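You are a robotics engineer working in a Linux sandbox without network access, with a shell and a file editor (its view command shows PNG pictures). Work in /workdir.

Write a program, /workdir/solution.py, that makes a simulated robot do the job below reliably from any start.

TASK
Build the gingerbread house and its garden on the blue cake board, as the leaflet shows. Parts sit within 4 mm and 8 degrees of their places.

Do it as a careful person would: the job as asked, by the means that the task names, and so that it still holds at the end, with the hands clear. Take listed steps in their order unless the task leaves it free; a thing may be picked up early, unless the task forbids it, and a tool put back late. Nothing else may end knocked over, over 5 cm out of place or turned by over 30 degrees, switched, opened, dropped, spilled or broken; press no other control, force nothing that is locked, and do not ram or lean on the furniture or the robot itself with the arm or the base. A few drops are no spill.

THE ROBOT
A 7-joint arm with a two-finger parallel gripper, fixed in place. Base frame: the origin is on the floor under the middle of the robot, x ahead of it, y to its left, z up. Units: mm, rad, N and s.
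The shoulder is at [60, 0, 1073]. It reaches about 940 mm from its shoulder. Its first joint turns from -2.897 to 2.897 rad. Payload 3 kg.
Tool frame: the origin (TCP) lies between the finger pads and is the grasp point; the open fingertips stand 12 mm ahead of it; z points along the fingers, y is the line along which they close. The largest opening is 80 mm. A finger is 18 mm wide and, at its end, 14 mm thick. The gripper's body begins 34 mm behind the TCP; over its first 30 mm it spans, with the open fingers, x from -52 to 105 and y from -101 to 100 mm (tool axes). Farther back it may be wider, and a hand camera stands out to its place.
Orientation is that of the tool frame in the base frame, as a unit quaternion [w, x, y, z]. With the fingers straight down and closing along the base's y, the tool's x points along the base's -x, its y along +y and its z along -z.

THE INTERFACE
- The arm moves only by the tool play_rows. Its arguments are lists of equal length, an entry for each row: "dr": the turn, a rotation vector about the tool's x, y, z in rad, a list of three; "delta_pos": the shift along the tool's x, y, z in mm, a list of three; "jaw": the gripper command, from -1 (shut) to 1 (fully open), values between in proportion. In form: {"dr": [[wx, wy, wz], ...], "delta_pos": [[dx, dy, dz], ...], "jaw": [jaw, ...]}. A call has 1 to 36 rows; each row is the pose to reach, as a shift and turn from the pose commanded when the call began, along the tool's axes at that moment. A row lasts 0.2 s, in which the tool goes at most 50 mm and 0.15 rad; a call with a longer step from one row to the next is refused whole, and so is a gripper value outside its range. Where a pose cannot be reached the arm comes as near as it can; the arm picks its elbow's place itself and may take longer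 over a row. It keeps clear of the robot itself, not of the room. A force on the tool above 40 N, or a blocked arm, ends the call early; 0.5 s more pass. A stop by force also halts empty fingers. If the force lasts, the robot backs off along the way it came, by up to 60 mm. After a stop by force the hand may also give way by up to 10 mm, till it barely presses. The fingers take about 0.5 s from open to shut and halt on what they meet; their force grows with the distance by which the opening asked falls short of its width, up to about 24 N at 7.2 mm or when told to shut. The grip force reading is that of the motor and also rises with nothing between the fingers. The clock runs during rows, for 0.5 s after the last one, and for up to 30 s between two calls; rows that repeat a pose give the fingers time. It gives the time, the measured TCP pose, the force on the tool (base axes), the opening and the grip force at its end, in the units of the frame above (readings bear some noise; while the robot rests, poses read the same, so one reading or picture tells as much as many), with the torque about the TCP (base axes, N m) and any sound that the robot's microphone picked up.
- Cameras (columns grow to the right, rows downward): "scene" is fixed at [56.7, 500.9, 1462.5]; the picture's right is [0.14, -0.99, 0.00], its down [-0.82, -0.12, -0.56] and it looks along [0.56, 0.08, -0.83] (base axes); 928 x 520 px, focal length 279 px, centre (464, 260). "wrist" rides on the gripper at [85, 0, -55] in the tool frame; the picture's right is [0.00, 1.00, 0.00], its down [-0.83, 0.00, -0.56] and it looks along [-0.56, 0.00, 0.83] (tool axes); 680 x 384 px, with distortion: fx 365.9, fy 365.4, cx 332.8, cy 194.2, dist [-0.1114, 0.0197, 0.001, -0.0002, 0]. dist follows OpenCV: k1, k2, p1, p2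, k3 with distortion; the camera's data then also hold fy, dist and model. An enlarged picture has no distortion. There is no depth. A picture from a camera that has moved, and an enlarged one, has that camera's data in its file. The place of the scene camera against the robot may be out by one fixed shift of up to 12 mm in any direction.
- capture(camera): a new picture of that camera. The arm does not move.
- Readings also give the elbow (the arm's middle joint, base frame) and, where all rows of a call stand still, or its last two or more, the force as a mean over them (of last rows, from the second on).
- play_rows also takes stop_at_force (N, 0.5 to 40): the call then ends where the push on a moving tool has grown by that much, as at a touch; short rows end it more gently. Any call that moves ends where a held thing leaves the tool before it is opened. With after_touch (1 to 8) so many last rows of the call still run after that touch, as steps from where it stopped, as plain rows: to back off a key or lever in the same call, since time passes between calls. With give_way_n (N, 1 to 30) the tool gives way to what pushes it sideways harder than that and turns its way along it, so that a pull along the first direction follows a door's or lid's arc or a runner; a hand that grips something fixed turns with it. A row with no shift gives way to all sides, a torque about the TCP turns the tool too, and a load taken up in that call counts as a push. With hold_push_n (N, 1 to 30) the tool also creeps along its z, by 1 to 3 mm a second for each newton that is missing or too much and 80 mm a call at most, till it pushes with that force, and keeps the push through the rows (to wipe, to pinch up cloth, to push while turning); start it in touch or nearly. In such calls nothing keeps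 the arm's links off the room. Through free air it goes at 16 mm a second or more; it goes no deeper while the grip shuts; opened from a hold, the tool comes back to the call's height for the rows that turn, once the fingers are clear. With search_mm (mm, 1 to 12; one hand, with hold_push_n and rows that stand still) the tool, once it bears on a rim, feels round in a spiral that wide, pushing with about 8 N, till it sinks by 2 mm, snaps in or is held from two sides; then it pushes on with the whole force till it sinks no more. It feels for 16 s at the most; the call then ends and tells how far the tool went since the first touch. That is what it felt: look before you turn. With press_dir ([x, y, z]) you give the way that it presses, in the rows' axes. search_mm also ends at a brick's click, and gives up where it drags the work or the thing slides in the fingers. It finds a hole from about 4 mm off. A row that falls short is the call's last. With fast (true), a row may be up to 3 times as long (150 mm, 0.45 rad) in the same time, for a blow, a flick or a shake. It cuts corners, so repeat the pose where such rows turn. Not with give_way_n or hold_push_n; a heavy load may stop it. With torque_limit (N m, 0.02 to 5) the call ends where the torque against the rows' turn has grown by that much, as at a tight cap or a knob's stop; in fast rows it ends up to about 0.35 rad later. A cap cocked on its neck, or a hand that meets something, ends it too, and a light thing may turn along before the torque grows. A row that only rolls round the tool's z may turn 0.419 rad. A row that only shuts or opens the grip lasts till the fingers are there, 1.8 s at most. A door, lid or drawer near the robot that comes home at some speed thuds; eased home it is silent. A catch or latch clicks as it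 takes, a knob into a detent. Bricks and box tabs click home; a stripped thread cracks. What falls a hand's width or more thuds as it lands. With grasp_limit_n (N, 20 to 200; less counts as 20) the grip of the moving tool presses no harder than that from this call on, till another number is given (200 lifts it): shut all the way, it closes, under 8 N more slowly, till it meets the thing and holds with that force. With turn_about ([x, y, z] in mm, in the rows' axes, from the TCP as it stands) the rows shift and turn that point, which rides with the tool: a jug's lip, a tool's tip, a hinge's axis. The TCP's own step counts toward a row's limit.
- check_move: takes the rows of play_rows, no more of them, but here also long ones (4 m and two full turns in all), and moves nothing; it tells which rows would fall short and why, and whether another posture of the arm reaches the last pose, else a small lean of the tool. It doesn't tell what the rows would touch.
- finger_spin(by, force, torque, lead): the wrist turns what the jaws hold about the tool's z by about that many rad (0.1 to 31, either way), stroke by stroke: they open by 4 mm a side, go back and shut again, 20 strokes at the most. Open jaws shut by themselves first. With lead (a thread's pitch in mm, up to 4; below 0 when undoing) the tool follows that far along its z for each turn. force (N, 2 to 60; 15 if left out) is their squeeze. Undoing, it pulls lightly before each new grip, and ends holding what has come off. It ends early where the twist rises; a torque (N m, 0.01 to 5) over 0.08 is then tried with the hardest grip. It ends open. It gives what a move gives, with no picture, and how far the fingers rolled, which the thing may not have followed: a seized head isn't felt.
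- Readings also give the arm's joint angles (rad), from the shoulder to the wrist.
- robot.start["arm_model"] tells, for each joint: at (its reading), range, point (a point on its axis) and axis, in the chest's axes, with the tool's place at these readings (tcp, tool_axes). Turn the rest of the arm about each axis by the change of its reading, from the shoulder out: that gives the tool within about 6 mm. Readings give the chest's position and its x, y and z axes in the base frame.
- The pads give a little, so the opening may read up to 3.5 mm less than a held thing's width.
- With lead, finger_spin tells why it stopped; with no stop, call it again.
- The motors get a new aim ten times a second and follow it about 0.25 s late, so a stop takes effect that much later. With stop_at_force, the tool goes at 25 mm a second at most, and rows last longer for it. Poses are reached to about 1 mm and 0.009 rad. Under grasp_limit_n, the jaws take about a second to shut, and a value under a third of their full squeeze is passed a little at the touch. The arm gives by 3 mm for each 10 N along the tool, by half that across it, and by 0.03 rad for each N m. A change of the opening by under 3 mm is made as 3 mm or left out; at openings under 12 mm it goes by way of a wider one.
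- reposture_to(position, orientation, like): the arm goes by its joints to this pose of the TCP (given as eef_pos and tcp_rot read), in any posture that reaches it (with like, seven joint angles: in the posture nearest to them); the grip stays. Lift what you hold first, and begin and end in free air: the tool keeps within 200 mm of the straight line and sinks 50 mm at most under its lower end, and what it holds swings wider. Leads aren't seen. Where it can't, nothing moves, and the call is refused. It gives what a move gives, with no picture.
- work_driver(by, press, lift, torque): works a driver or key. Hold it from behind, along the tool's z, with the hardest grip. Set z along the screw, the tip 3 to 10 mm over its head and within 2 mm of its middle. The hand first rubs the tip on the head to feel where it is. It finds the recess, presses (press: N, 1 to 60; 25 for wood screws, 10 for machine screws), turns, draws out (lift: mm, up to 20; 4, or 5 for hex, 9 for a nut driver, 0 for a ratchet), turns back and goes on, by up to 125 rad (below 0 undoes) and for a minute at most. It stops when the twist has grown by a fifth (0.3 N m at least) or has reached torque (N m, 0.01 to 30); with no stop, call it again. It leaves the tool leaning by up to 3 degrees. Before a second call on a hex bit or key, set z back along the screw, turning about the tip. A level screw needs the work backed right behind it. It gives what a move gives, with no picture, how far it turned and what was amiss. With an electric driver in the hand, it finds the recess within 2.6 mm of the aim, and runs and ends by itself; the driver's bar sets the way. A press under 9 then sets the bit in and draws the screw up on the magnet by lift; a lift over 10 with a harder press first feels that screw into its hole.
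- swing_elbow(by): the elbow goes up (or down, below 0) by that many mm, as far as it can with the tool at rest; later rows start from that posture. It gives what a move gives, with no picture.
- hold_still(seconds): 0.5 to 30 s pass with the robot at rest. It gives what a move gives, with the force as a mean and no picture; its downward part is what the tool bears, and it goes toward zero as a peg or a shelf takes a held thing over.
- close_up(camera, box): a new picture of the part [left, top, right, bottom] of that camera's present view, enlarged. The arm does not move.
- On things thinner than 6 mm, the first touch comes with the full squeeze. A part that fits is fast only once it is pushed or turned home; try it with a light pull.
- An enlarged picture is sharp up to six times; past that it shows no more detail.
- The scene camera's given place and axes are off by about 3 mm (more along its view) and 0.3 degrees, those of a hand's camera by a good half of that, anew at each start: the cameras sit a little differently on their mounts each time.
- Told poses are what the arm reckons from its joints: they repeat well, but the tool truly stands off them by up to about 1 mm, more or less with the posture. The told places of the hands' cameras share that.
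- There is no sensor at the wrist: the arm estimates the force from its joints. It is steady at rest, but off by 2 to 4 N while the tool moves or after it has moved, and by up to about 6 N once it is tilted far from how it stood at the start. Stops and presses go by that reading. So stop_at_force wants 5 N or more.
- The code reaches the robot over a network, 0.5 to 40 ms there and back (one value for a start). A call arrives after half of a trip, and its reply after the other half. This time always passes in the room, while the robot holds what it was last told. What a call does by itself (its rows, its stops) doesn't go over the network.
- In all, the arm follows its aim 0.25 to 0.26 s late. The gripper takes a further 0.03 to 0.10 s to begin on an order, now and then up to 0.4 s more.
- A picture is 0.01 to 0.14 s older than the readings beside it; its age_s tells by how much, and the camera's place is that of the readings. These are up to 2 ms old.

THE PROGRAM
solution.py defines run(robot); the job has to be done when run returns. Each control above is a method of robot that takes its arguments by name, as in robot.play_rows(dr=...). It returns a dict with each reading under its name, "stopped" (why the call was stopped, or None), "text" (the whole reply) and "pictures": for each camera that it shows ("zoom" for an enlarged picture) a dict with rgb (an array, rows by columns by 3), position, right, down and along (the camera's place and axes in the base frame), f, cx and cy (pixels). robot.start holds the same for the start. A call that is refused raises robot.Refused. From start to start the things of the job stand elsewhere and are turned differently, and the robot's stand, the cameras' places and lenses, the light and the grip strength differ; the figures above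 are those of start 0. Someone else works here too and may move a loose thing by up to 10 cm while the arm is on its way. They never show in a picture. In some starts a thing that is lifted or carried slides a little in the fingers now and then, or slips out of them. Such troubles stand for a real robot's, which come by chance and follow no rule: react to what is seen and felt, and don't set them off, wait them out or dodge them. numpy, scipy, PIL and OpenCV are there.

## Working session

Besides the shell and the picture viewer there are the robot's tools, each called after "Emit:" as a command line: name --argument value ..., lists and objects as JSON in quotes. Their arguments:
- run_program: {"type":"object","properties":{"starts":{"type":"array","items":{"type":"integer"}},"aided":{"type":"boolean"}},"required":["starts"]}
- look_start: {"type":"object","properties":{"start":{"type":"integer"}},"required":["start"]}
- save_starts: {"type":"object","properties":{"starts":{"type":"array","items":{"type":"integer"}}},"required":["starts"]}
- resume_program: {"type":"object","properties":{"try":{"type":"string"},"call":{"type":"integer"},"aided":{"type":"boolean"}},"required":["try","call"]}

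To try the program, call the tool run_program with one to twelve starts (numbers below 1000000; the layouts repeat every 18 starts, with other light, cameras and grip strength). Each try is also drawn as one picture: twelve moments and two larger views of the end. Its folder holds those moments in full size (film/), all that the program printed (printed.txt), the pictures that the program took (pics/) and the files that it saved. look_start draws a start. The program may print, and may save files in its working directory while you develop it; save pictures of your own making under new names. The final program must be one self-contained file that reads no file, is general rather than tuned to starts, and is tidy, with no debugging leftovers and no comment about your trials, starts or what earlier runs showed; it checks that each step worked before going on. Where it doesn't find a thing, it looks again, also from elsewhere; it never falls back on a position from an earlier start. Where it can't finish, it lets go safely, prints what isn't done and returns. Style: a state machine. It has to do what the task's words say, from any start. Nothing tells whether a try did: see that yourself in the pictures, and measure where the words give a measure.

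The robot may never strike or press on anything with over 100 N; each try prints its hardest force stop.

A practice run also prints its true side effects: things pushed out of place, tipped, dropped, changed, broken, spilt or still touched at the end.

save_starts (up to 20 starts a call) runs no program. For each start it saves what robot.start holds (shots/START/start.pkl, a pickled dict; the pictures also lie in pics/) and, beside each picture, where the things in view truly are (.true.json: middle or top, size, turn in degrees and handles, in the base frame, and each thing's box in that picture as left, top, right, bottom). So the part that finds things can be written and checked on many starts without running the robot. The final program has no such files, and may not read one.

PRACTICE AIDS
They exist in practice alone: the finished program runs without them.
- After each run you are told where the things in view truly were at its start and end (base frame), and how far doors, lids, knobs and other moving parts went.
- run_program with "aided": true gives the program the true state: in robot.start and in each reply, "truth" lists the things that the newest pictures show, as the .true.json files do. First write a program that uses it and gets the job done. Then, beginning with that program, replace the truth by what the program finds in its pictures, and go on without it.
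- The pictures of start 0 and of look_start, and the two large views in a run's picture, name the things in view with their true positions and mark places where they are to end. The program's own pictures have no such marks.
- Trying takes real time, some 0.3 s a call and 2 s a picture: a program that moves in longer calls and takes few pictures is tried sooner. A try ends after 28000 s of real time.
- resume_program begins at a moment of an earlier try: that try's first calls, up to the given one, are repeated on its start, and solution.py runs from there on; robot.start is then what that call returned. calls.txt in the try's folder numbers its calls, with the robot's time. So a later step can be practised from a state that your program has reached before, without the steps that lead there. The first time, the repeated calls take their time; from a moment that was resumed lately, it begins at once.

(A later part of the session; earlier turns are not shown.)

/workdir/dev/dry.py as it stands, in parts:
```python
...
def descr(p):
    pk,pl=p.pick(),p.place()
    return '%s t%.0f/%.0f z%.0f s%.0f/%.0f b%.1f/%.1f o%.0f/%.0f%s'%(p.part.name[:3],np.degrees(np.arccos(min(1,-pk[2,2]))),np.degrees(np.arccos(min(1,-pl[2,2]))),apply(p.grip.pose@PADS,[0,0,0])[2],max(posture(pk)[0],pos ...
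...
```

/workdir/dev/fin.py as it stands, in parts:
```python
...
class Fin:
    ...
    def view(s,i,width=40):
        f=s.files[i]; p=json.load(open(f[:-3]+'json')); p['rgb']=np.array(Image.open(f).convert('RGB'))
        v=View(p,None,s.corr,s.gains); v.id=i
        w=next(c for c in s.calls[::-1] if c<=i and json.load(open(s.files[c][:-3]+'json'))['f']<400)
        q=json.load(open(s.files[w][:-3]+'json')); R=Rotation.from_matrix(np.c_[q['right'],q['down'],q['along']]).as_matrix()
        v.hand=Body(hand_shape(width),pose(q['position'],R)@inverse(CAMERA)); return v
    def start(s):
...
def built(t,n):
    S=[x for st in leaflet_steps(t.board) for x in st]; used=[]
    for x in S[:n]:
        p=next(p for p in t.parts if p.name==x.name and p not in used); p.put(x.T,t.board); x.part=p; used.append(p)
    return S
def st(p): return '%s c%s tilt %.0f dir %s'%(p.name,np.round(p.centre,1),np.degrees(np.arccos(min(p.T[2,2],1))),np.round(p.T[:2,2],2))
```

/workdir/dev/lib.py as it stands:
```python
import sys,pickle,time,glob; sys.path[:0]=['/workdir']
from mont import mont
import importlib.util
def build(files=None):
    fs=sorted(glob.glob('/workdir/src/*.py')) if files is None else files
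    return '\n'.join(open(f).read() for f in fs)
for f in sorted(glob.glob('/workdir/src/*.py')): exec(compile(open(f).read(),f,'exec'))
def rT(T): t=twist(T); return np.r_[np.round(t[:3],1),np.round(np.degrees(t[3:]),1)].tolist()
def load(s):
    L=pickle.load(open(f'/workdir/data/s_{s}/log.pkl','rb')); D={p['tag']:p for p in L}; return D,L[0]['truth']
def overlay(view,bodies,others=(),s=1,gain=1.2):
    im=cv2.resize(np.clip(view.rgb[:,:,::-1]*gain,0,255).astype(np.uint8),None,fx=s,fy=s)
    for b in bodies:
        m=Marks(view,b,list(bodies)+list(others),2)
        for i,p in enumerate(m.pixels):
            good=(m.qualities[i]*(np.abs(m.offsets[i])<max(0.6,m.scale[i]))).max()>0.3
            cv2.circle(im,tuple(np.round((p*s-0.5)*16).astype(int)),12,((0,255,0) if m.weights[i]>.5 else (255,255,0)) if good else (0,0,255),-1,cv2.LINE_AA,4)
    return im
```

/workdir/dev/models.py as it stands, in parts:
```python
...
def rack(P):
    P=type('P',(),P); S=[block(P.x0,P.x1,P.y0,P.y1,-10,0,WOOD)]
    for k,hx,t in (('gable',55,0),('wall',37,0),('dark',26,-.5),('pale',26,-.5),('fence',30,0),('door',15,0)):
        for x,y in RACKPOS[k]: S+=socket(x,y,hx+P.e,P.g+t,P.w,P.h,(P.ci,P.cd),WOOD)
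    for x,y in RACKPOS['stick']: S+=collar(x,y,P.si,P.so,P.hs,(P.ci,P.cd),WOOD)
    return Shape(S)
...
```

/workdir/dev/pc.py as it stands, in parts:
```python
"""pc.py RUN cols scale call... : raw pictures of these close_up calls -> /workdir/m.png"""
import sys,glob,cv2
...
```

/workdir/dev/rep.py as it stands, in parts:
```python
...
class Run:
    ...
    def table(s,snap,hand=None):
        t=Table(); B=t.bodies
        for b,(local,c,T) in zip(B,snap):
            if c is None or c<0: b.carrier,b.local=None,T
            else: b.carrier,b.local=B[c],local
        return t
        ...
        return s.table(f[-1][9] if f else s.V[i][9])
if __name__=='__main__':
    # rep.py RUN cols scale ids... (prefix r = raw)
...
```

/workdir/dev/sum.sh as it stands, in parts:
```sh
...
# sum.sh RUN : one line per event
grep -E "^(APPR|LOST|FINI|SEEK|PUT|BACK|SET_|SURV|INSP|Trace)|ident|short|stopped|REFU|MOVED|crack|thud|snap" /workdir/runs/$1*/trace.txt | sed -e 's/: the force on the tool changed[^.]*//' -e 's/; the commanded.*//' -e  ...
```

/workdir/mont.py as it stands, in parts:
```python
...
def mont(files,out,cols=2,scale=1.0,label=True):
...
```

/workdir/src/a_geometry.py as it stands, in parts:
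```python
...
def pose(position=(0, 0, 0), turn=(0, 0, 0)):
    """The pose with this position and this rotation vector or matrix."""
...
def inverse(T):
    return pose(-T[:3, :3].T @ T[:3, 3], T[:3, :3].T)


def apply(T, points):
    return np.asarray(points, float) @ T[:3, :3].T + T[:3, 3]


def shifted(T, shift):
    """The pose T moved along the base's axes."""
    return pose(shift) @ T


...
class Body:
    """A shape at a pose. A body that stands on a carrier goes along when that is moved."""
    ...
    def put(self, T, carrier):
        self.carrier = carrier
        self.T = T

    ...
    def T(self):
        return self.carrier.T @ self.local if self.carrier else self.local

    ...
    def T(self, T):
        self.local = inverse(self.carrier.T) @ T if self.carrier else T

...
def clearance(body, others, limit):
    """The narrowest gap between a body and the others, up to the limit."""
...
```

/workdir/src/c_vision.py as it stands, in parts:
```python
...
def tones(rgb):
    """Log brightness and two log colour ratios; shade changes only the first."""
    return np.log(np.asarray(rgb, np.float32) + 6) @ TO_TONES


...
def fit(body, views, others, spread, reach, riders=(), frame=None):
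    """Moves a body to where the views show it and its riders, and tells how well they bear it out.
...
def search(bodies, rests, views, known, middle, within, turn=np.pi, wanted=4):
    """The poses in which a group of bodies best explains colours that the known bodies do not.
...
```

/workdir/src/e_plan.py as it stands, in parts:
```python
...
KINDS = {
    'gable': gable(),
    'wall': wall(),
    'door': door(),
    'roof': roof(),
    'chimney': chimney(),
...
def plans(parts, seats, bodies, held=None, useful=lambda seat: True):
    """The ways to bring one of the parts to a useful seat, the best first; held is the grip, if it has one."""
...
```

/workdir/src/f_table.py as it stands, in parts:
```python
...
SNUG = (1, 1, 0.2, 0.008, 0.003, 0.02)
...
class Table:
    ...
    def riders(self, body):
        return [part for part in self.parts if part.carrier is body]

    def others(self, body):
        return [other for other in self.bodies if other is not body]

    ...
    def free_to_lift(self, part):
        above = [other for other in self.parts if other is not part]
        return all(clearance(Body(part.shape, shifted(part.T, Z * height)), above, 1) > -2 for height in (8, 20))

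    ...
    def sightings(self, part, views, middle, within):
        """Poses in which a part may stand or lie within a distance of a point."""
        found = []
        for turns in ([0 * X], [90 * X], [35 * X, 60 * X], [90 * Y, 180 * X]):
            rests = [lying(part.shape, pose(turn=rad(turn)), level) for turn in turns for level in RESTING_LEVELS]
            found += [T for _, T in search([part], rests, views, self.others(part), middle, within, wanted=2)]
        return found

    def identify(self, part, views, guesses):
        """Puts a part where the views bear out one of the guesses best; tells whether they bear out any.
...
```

```bash
cd /workdir; for d in runs/0{25,26,27,28,30,31,32,33,34,35,36,38}_start*; do [ -f $d/trace.txt ] && grep -B9 "^LOST" $d/trace.txt | grep -v "fit \|^--" | sed "s#^#${d#runs/} #" | cut -c1-150 | sed 's/; the commanded.*//'; done | grep -v GRASP | head -150
```

```text
025_start10    #56 play n2 d[1.2, -0.4, 0.3] f[-0.7, -1.4, 2.2] w20.5 g0 
025_start10    #58 play n24 d[41.7, 0.0, 55.7] f[-1.2, -0.9, 1.0] w20.5 g0 
025_start10    #59 play n3 d[0.0, 0.0, 0.0] f[-1.5, -1.4, 0.8] w9.0 g0 
025_start10    #60 play n3 d[0.0, 0.0, 0.0] f[-1.8, -0.7, 2.8] w5.8 g15 
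025_start10 LIFT @60 t116 real205 
025_start10    #61 play n6 d[-9.7, -0.0, -12.8] f[0.1, -0.1, 0.6] w6.1 g0 
025_start10 LOST @61 t118 real207 
025_start15    #197 play n3 d[0.0, -0.3, 33.6] f[-0.2, -1.2, 1.7] w21.4 g0 
025_start15    #200 play n2 d[0.2, 0.3, 0.1] f[-0.2, -1.3, 1.6] w21.4 g0 
025_start15    #201 play n13 d[-0.0, -0.1, 36.0] f[-0.7, 0.5, 1.6] w21.4 g0 
025_start15    #202 play n3 d[0.0, 0.0, 0.0] f[-0.7, 0.6, 1.6] w9.0 g0 
025_start15    #203 play n3 d[0.0, 0.0, 0.0] f[-0.9, 0.1, 4.1] w5.4 g11 
025_start15 LIFT @203 t323 real484 
025_start15    #204 play n6 d[-0.1, 0.0, -16.0] f[-1.0, -0.2, -0.1] w5.4 g11 
025_start15    #205 play n5 d[-0.1, 0.1, -25.0] f[-0.7, -0.6, -0.3] w2.6 g0 stopped in row 5: the held thing left the tool
025_start15 LOST @205 t326 real488 
036_start101    #65 play n2 d[-0.1, -0.0, 0.4] f[0.0, 2.6, 1.7] w21.2 g0 
036_start101    #66 play n14 d[16.8, -0.1, 37.7] f[0.7, 1.7, 1.4] w21.2 g0 
036_start101    #67 play n3 d[0.0, 0.0, 0.0] f[1.5, 2.2, 0.5] w10.1 g0 
036_start101    #68 play n3 d[0.0, 0.0, 0.0] f[1.4, 2.2, 1.2] w6.7 g15 
036_start101 LIFT @68 t126 real246 
036_start101    #69 play n6 d[-6.5, 0.0, -14.6] f[-1.0, 1.3, 0.8] w6.7 g14 
036_start101    #70 play n5 d[-10.2, 0.1, -22.8] f[-1.3, 1.1, -0.1] w6.7 g15 
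036_start101 CARRY @70 t130 real250 
036_start101    #72 play n17 d[301.6, 63.8, -133.9] f[-0.3, 0.8, 0.0] w3.0 g0 stopped in row 8: the held thing left the tool
036_start101 LOST @72 t132 real253 
036_start104    #341 play n3 d[1.1, 0.5, 31.1] f[0.5, -1.6, 0.4] w47.9 g0 
036_start104    #344 play n14 d[-0.1, -0.0, 39.0] f[1.1, -1.4, 0.9] w47.9 g0 
036_start104    #345 play n3 d[0.0, 0.0, 0.0] f[1.0, -1.0, 0.7] w36.0 g0 
036_start104    #346 play n3 d[0.0, 0.0, 0.0] f[0.7, -0.8, 1.0] w33.0 g10 
036_start104 LIFT @346 t564 real750 
036_start104    #347 play n6 d[-0.0, 0.0, -16.0] f[0.9, -0.8, 1.9] w33.0 g10 
036_start104    #348 play n5 d[-0.0, 0.0, -25.0] f[0.3, -0.5, 1.1] w33.7 g0 
036_start104 LOST @348 t567 real756 
036_start104    #775 play n3 d[-13.8, -0.6, 32.9] f[0.8, -1.3, 0.6] w26.4 g0 
036_start104    #778 play n2 d[-0.2, 0.3, 0.0] f[1.0, -1.4, 0.7] w26.4 g0 
036_start104    #779 play n12 d[-13.9, 0.0, 31.3] f[-0.3, -0.1, -0.1] w26.4 g0 
036_start104    #780 play n3 d[0.0, 0.0, 0.0] f[-0.3, 0.0, 0.2] w15.2 g0 
036_start104    #781 play n3 d[0.0, 0.0, 0.0] f[-0.3, 0.0, 0.4] w11.6 g15 
036_start104 LIFT @781 t1172 real1523 
036_start104    #782 play n6 d[6.5, -0.0, -14.6] f[0.3, 0.5, 0.6] w11.6 g15 
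036_start104    #783 play n5 d[10.1, -0.0, -22.9] f[-1.7, -0.7, 0.1] w8.6 g0 stopped in row 5: the held thing left the tool
036_start104 LOST @783 t1176 real1527 
038_start132    #230 play n2 d[0.1, 0.3, 0.5] f[1.3, -1.1, -0.9] w43.4 g0 
038_start132    #231 play n9 d[-5.1, 0.0, 25.0] f[1.3, 0.8, -0.6] w43.4 g0 
038_start132    #232 play n3 d[0.0, 0.0, 0.0] f[1.2, 0.6, -0.7] w31.5 g0 
038_start132    #233 play n3 d[0.0, 0.0, 0.0] f[1.3, 0.7, -1.1] w28.4 g9 
038_start132 LIFT @233 t376 real482 
038_start132    #234 play n6 d[3.2, -0.0, -15.7] f[0.7, 0.0, -2.3] w28.4 g9 
038_start132    #235 play n5 d[5.0, -0.0, -24.5] f[0.0, 0.0, -3.4] w28.4 g10 
038_start132 CARRY @235 t379 real485 
038_start132    #237 play n13 d[-174.0, 28.8, -104.0] f[0.5, -1.1, -0.3] w24.8 g0 stopped in row 8: the held thing left the tool
038_start132 LOST @237 t381 real487 
038_start133    #828 play n2 d[0.2, -0.2, 0.1] f[0.6, -0.9, -0.1] w25.9 g0 
038_start133    #829 play n12 d[-13.9, 0.0, 31.3] f[0.8, 0.2, -0.7] w25.9 g0 
038_start133    #830 play n3 d[0.0, 0.0, 0.0] f[0.8, -0.6, -1.8] w14.9 g0 
038_start133    #831 play n3 d[0.0, 0.0, 0.0] f[0.7, -0.6, -1.8] w12.0 g18 
038_start133 LIFT @831 t1225 real1464 
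038_start133    #832 play n6 d[6.6, -0.1, -14.6] f[-0.2, -0.5, -1.3] w12.0 g18 
038_start133    #833 play n5 d[10.3, -0.1, -22.8] f[0.2, 0.0, -0.6] w12.0 g19 
038_start133 CARRY @833 t1228 real1467 
038_start133    #835 play n14 d[190.2, 56.3, 82.5] f[1.9, -0.1, 0.1] w7.7 g0 stopped in row 4: the held thing left the tool
038_start133 LOST @835 t1229 real1468 
038_start138    #750 play n12 d[-14.0, -0.0, 31.3] f[-0.9, 0.9, 0.5] w26.2 g0 
038_start138    #751 play n2 d[0.1, -0.3, 0.2] f[-0.8, 0.8, 0.6] w26.2 g0 
038_start138    #752 play n3 d[0.0, 0.0, 0.0] f[-1.4, 0.8, 0.9] w15.4 g0 
038_start138    #753 play n3 d[0.0, 0.0, 0.0] f[-1.2, 0.7, 0.9] w11.8 g11 
038_start138 LIFT @753 t1120 real1343 
038_start138    #754 play n6 d[6.5, 0.0, -14.6] f[-1.6, 0.1, -0.5] w11.8 g14 
038_start138    #755 play n5 d[10.1, 0.0, -22.9] f[-1.4, 1.2, 0.1] w11.8 g14 
038_start138 CARRY @755 t1124 real1346 
038_start138    #757 play n28 d[50.1, -192.3, 18.2] f[-1.3, 0.0, 0.1] w9.0 g0 stopped in row 3: the held thing left the tool
038_start138 LOST @757 t1125 real1347 
```

```bash
cd /workdir; for d in runs/0{31,32,33,34,36,38}_start*; do grep -h "MOVED" $d/trace.txt | sed "s#^#${d#runs/} #" | awk '{s=$0; match(s,/MOVED \[[^]]*\]/); m=substr(s,RSTART+7,RLENGTH-8); gsub(/\|/," ",m); split(m,a," "); if (a[3]>2.5||a[3]<-2.5||a[1]>2.5||a[1]<-2.5||a[5]>5||a[5]<-5) print}' | cut -c1-150; done; grep -h "^APPROACH.*candy" runs/0{31,32,33,34,36,38}_start*/trace.txt | python3 -c "
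import sys,re,collections
print(collections.Counter(round(abs(complex(*map(float,re.search(r'\[(\S+) (\S+)',l).groups()))),1) for l in sys.stdin))"
```

```text
031_start41   held candy stick [688, 689] as 0.58 best 0.65 MOVED [1.6 0.4 -3.5|0.0 0.2 0.0]  err[0.6, 0.2, 4.2] -2 t0
031_start43   held wall [96] as 0.76 best 0.95 MOVED [0.6 0.2 10.3|-0.0 1.9 0.1]  err[-1.1, -1.1, 3.4] 0 t0
033_start40   held yellow gumdrop [150, 151] as 0.45 best 0.64 MOVED [1.6 0.5 -2.7|-0.0 0.2 -0.0] 
036_start103   held purple gumdrop [552, 553] as 0.34 best 0.80 MOVED [-0.2 0.1 -3.4|-0.0 0.3 0.0] 
036_start106   held gable [69] as 0.90 best 0.97 MOVED [-0.2 0.2 -4.0|0.0 -1.6 0.0]  err[0.0, -1.1, 1.2] -0 t3
036_start106   held gable [118] as 0.89 best 0.95 MOVED [0.3 0.1 -3.8|0.0 -1.6 -0.0]  err[-0.2, -0.4, -1.5] -0 t4
036_start108   held wall [136] as 0.84 best 0.94 MOVED [0.1 0.3 5.4|-0.0 0.1 0.1]  err[-0.2, -0.8, 5.7] -0 t0
036_start111   held wall [164] as 0.74 best 0.92 MOVED [0.0 0.2 4.3|0.0 -0.1 0.0]  err[-0.4, -0.2, -3.6] -0 t0
038_start132   held fence [724, 725] as 0.29 best 0.89 MOVED [0.7 0.8 9.3|-0.2 1.0 0.0]  err[-0.9, -0.6, 2.5] 0 t0
038_start134   held wall [177] as 0.50 best 0.91 MOVED [0.1 0.6 -3.5|0.1 -0.4 0.3]  err[-1.8, -0.3, 4.3] 0 t0
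038_start134   held door [214, 215] as 0.34 best 0.90 MOVED [-0.9 0.9 3.4|-0.1 -0.5 0.1]  err[-1.2, 0.1, 1.2] -0 t0
038_start134   held candy stick [819, 820] as 0.53 best 0.66 MOVED [1.6 0.7 -2.7|-0.0 0.5 -0.0]  err[-1.1, 0.8, 3.6] 3 t0
038_start138   held fence [719, 720] as 0.24 best 0.89 MOVED [0.3 0.1 14.2|0.1 -1.8 -0.0]  err[0.8, -0.3, 1.5] -1 t0
038_start140   held wall [184] as 0.83 best 0.97 MOVED [0.4 0.1 13.0|0.0 1.0 0.1]  err[2.5, -0.8, 4.0] -0 t0
038_start140   held fence [681, 682] as 0.27 best 0.92 MOVED [-0.1 0.2 12.4|-0.1 -1.5 -0.1]  err[0.9, -1.2, 1.5] -0 t0
038_start140   held fence [690, 691] as 0.43 best 0.84 MOVED [-0.2 -0.3 -4.4|0.4 1.4 -0.3]  err[1.3, -1.7, 1.7] 0 t3
038_start140   held candy stick [848, 849] as 0.70 best 0.78 MOVED [0.9 -0.1 -2.9|-0.0 0.3 -0.0]  err[0.0, -1.1, 3.4] -0 t0
Counter({1.2: 37, 1.3: 14, 0.6: 10})
```

```bash
cd /workdir; cat > /tmp/e.py <<'E'
from fin import *
from dry import J,descr
r=Fin('040_start202'); t=r.start(); S=built(t,5)
roofs=[p for p in t.parts if p.name=='roof']; 
seat=min(S[5:7],key=lambda s:np.linalg.norm(s.T[:2,3]-[395,432])); roofs[0].put(seat.T,t.board); seat.part=roofs[0]; p=roofs[1]
p.put(pose((520,330,750)),None); ims=[]
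V=[r.view(i,42) for i in (284,287,291)]; print(t.identify(p,V,[p.T,*t.sightings(p,V,p.centre,220)]),st(p),fit(p,V,t.bodies,SNUG,2)); ims+=[overlay(v,[p],t.others(p)) for v in V[:2]]
V=[r.view(i,42) for i in (295,299)]; print(t.identify(p,V,[p.T,*t.sightings(p,V,p.centre,110)]),st(p),fit(p,V,t.bodies,SNUG,2)); ims+=[overlay(v,[p],t.others(p)) for v in V]
mont(ims,'/workdir/m.png',2,0.9)
print('free',t.free_to_lift(p),[(h,clearance(Body(p.shape,shifted(p.T,Z*h)),[o for o in t.parts if o is not p],1)) for h in (0,8,20)])
seats=[s for s in S[5:7] if not s.part]
for q in itertools.islice(plans([p],seats,t.bodies),4): print(descr(q))
E
./py /tmp/e.py
```

```text
True roof c[523.6 337.6 752.4] tilt 175 dir [-0.06 -0.06] 0.8525867987842354
True roof c[524.5 338.5 772.3] tilt 5 dir [0.06 0.06] 0.9413144613598967
free True [(0, 1), (8, 1), (20, 1)]
roo t5/38 z18 s512/483 b0.6/0.9 o14/14 w28
roo t13/50 z20 s518/498 b0.7/1.1 o14/14 w28
roo t13/50 z20 s518/498 b0.7/1.1 o14/14 w28
roo t13/26 z20 s509/471 b0.6/0.8 o14/14 w28
```

View /workdir/m.png

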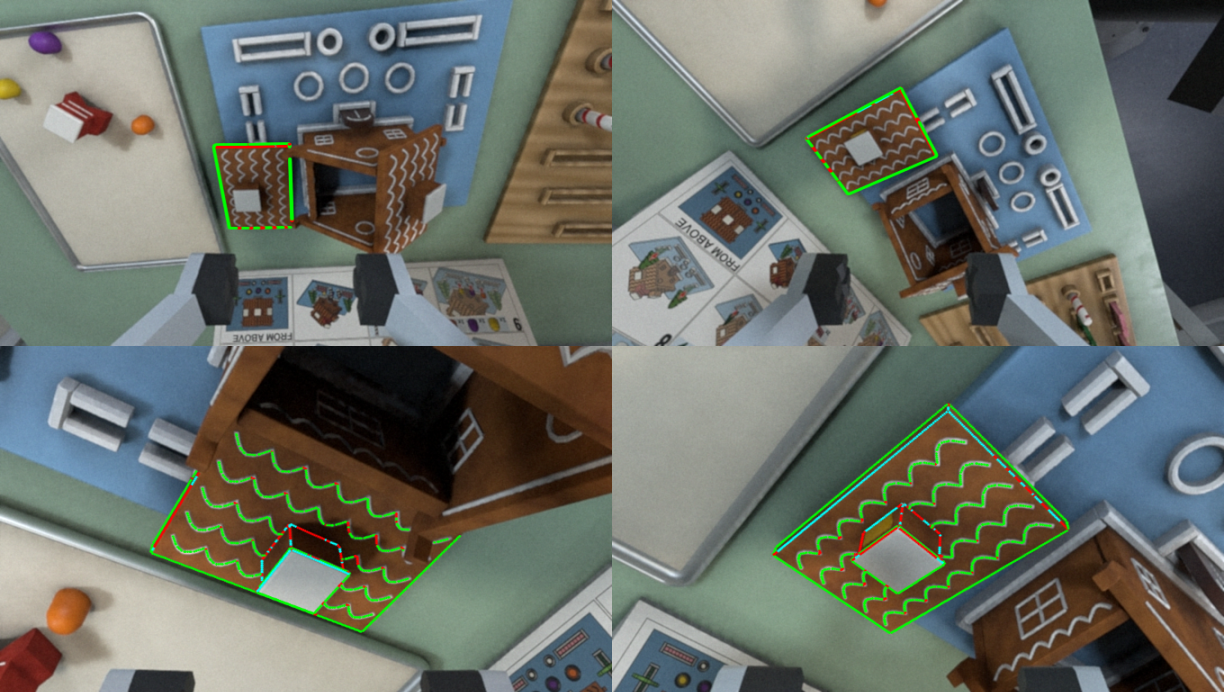

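```bash
cd /workdir; cat dev/q.py; cat dev/ex16.py; python3 - <<'E'
import pickle,glob,collections
for d in sorted(glob.glob('/workdir/runs/039*')):
    L=pickle.load(open(d+'/log.pkl','rb'))
    V={e[1]:e for e in L if e[0]=='view'}
    I=[e for e in L if e[0]=='fit' and e[6] is None]
    print(d[-3:],collections.Counter(V[e[3][-1]][8] for e in I))
print(V[max(V)][10][:2])
E
```

```text
"""q.py RUN FROM TO : states, identifications with the nearest truth"""
from rep import *
r=Run(sys.argv[1]); a,b=int(sys.argv[2]),int(sys.argv[3]); out=[]; c=0; truth=None
for e in r.L:
    if e[0]=='call':
        c=e[1]
        if a<=c<=b and e[4].get('stopped'): out.append('  #%d STOP %s f%s w%.1f'%(c,e[4]['stopped'][15:60],e[4]['force'],e[4]['width']))
    if e[0]=='view' and e[10]: truth=e[10]
    if not a<=c<=b: continue
    if e[0]=='say' and e[1].startswith(('APPR','DROP','SKIP','LOST','PUT','SET','BACK','SCAN','REL')): out.append(e[1][:110].replace(' real',' r'))
    if e[0]=='fit' and e[6] is None:
        c0=apply(e[5],KINDS[e[1]].shape.centre); key=e[1].split()[-1] if 'gum' in e[1] else e[1]
        ts=['%s t%d y%d'%([int(x) for x in t['centre']],t['tilt'],t['yaw']) for t in truth if key in t['name']]
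        out.append('  %s %s %.2f c%s t%.0f y%.0f | %s'%(e[1][:6],e[3],e[4],[int(round(x)) for x in c0],np.degrees(np.arccos(min(1,e[5][2,2]))),np.degrees(heading(e[5][:3,0])),'; '.join(ts)))
print('\n'.join(out))

_rng = np.random.default_rng()
_carry, _play, _finish = Job.carry, Arm._play, Job.finish
_dropped = []
def carry(self):
    p = self.plan
    if p.seat in self.seats and p.part not in _dropped and p.part.name not in ('gable',):
        _dropped.append(p.part); _CUR['drop'] = _rng.uniform(15, 190)
    return _carry(self)
Job.carry = carry
def _play2(self, poses, **options):
    far = _CUR.pop('drop', None)
    if far is None: return _play(self, poses, **options)
    P = np.array([T[:3, 3] for T in poses]); s = np.cumsum(np.linalg.norm(np.diff(np.vstack([self.T[:3, 3], P]), axis=0), axis=1))
    k = min(int(np.searchsorted(s, far)), len(poses) - 4, 26)
    rows = self._rows(poses[:k + 3]); rows['jaw'][k:] = [min(self.width + 6, 80) / 40 - 1] * 3
    _say('DROP', _CUR['job'].plan.part.name, 'at %.0f mm, z %.0f' % (s[k], P[k, 2]))
    self._note(self.robot.play_rows(**rows)); self.commanded = self.T
    o = self.opening; self.jaws(o)
    return False
Arm._play = _play2
def finish(self):
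    if not self.open_seats or not self.plan: return _finish(self)
    used = [s.part for s in self.seats]; seats = self.open_seats
    left = [p for p in self.table.parts if p not in used and p.name in [s.name for s in seats]]
    part = next((p for p in left if p in _dropped), left[0]); seat = next(s for s in seats if s.name == part.name)
    _say('SKIP', part.name, _r(part.T), 'tilt %.0f' % np.degrees(np.arccos(min(1, part.T[2, 2]))), 'on', _name(part.carrier) if part.carrier else None, 'tries', seat.tries)
    seat.part = part
    for s in seats: s.tries = 0
    for s in self.seats:
        if s.mate is seat: s.part = next(p for p in self.table.parts if p.name == s.name and p not in used)
    return self.choose
Job.finish = finish
142 Counter({'seek': 24, 'check': 23, 'examine': 22, 'scan': 17})
143 Counter({'seek': 40, 'examine': 40, 'check': 20, 'scan': 3})
144 Counter({'seek': 35, 'examine': 35, 'check': 17, 'scan': 13})
145 Counter({'seek': 49, 'examine': 49, 'scan': 16, 'check': 15})
146 Counter({'seek': 28, 'examine': 28, 'check': 16, 'scan': 11})
147 Counter({'seek': 46, 'examine': 46, 'check': 21, 'scan': 1})
[{'name': 'cake board', 'centre': [477.0, 347.0, 754.0], 'size': [290.0, 230.0, 28.0], 'yaw': -44.0, 'tilt': 0, 'foot_top_z': [740.0, 768.0]}, {'name': 'gingerbread gable', 'centre': [476.0, 346.0, 806.0], 'size': [154.0, 7.0, 105.0], 'yaw': -44.0, 'tilt': 0, 'foot_top_z': [754.0, 859.0]}]
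```

```bash
cd /workdir; cat > /tmp/e.py <<'E'
from fin import *
r=Fin('040_start208'); t=r.start(); S=built(t,17)
P=[p for p in t.parts if p.name=='candy stick']; p=P[1]; ims=[]
V=[r.view(829,26),r.view(830,26)]; T=t.rack.T; print(fit(t.rack,V,t.bodies,(3,3,.5,.001,.001,.02),6,t.riders(t.rack)),rT(inverse(T)@t.rack.T)); ims+=[overlay(v,[t.rack],t.others(t.rack)) for v in V]; t.rack.T=T
print(fit(p,V,t.bodies,SNUG,3),st(p)); ims.append(overlay(V[1],[p],t.others(p)))
V=[r.view(832,26),r.view(833,26)]; T=p.T; print(fit(p,V,t.bodies,np.multiply(SNUG,.6),2.5),st(p)); ims.append(overlay(V[1],[p],t.others(p))); p.T=T
v=V[1]
for x,y in ((340,250),(320,290),(290,250),(400,250),(340,140),(340,320),(280,100)): print(x,y,np.round(tones(v.smooth[y,x]),2))
mont(ims,'/workdir/m.png',2,0.9)
E
./py /tmp/e.py; grep -h "fit candy" runs/038*/trace.txt | awk '{for(i=1;i<=NF;i++) if($i~/^[01]\.[0-9][0-9]$/){print $i; break}}' | sort -n | awk '{a[NR]=$1} END{print a[1],a[2],a[3],a[4],a[int(NR*.1)],a[int(NR/2)],a[NR]}';  grep -h "fit rack" runs/038*/trace.txt | awk '{for(i=1;i<=NF;i++) if($i~/^[01]\.[0-9][0-9]$/){print $i; break}}' | sort -n | awk '{a[NR]=$1} END{print a[1],a[2],a[3],a[4],a[int(NR*.1)],a[int(NR/2)],a[NR]}'
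```

```text
0.3803509034281773 [0.9, 1.3, 0.1, 0.0, 0.0, -0.1]
0.5073004428140198 candy stick c[392.  576.2 777.9] tilt 0 dir [0. 0.]
0.4168161769652486 candy stick c[391.7 576.4 778. ] tilt 0 dir [0. 0.]
340 250 [ 4.35  0.15 -0.02]
320 290 [ 4.31  0.17 -0.03]
290 250 [ 3.33  0.77 -0.08]
400 250 [4.67 0.19 0.01]
340 140 [3.23 1.28 0.51]
340 320 [ 5.25 -0.02 -0.01]
280 100 [4.55 0.05 0.02]
0.49 0.51 0.52 0.54 0.56 0.67 0.83
0.48 0.53 0.55 0.58 0.65 0.74 0.93
```

View /workdir/m.png

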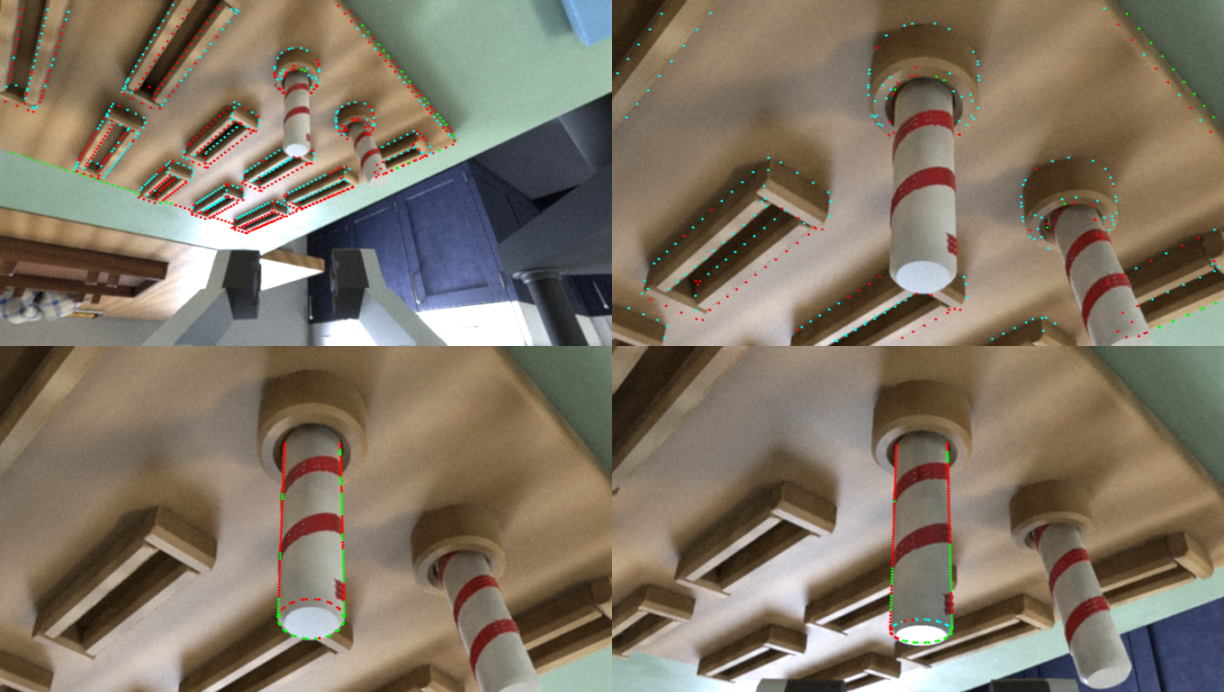

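```bash
cd /workdir; cat > dev/ds.py <<'E'
"""labelled identification cases -> data/ds.pkl"""
from rep import *
import collections
def key(n): return n.split()[-1] if 'gum' in n else n
def load_case(c,runs={}):
    if c['run'] not in runs: runs.clear(); runs[c['run']]=Run(c['run'])
    r=runs[c['run']]; t=r.table(c['snap']); p=t.parts[c['part']]; p.put(c['before'],None)
    return t,p,[r.view(i) for i in c['views']]
def right(c,p,T=None):
    T=p.T if T is None else T; tilt=np.degrees(np.arccos(np.clip(T[2,2],-1,1))); tt=c['truth']['tilt']
    d=abs(tilt-tt)
    if p.name in('candy stick','wall'): d=min(d,abs(180-tilt-tt))
    return np.linalg.norm(apply(T,p.shape.centre)-c['truth']['centre'])<5.5 and d<13
if __name__=='__main__':
  out=[]
  for d in sorted(sum([glob.glob(f'/workdir/runs/{a}_*') for a in sys.argv[1:]],[])):
    r=Run(d); seen=collections.Counter(); order=sorted(r.V)
    for e in r.F:
        if e[6] is not None or not e[3]: continue
        v=r.V[e[3][-1]]; state=v[8]; t=r.table(e[9]); p=t.bodies[e[2]]; pi=t.parts.index(p)
        cands=[x for i in e[3] for x in r.V[i][10] or [] if key(p.name) in x['name']]
        cands=[x for x in cands if not any(o is not p and key(o.name)==key(p.name) and np.linalg.norm(o.centre-x['centre'])<9 for o in t.parts)]
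        if not cands: continue
        before=v[9][e[2]][2]; mid=apply(before,p.shape.centre); x=min(cands,key=lambda x:np.linalg.norm(x['centre']-mid))
        k=(pi,state,tuple(np.round(np.array(x['centre'])/4)))
        seen[k]+=1
        if seen[k]>2 or (state=='examine' and np.linalg.norm(x['centre']-mid)>45) or (state=='seek' and np.linalg.norm((x['centre']-mid)[:2])>200): continue
        c=dict(run=d,views=e[3],state=state,snap=e[9],part=pi,before=before,truth=x,name=p.name); c['old']=right(c,p); out.append(c)
  pickle.dump(out,open('/workdir/data/ds.pkl','wb'))
  for s in('seek','examine','scan','check'):
    for n in KINDS:
        cs=[c for c in out if c['state']==s and c['name']==n]
        if cs: print(s,n,sum(c['old'] for c in cs),'/',len(cs),[c['truth']['tilt'] for c in cs if not c['old']])
E
./py ds.py 039
```

```text
seek wall 13 / 14 [23]
seek door 8 / 9 [90]
seek roof 14 / 24 [52, 0, 29, 0, 50, 38, 5, 5, 5, 22]
seek dark tree 15 / 19 [93, 33, 12, 0]
seek pale tree 1 / 8 [63, 125, 125, 18, 18, 125, 125]
seek fence 16 / 17 [0]
seek candy stick 16 / 18 [90, 0]
examine wall 13 / 13 []
examine door 9 / 9 []
examine roof 19 / 22 [5, 5, 5]
examine dark tree 16 / 17 [73]
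examine pale tree 2 / 6 [18, 18, 125, 125]
examine fence 16 / 16 []
examine candy stick 15 / 15 []
scan door 1 / 1 []
scan roof 2 / 6 [48, 48, 5, 0]
scan dark tree 1 / 7 [93, 93, 90, 90, 90, 90]
scan pale tree 1 / 2 [63]
scan fence 0 / 2 [1, 1]
scan candy stick 0 / 3 [90, 0, 0]
check gable 12 / 12 []
check wall 12 / 12 []
check door 15 / 15 []
check roof 7 / 9 [50, 38]
check dark tree 8 / 9 [90]
check pale tree 1 / 1 []
check fence 13 / 13 []
check candy stick 15 / 15 []
```

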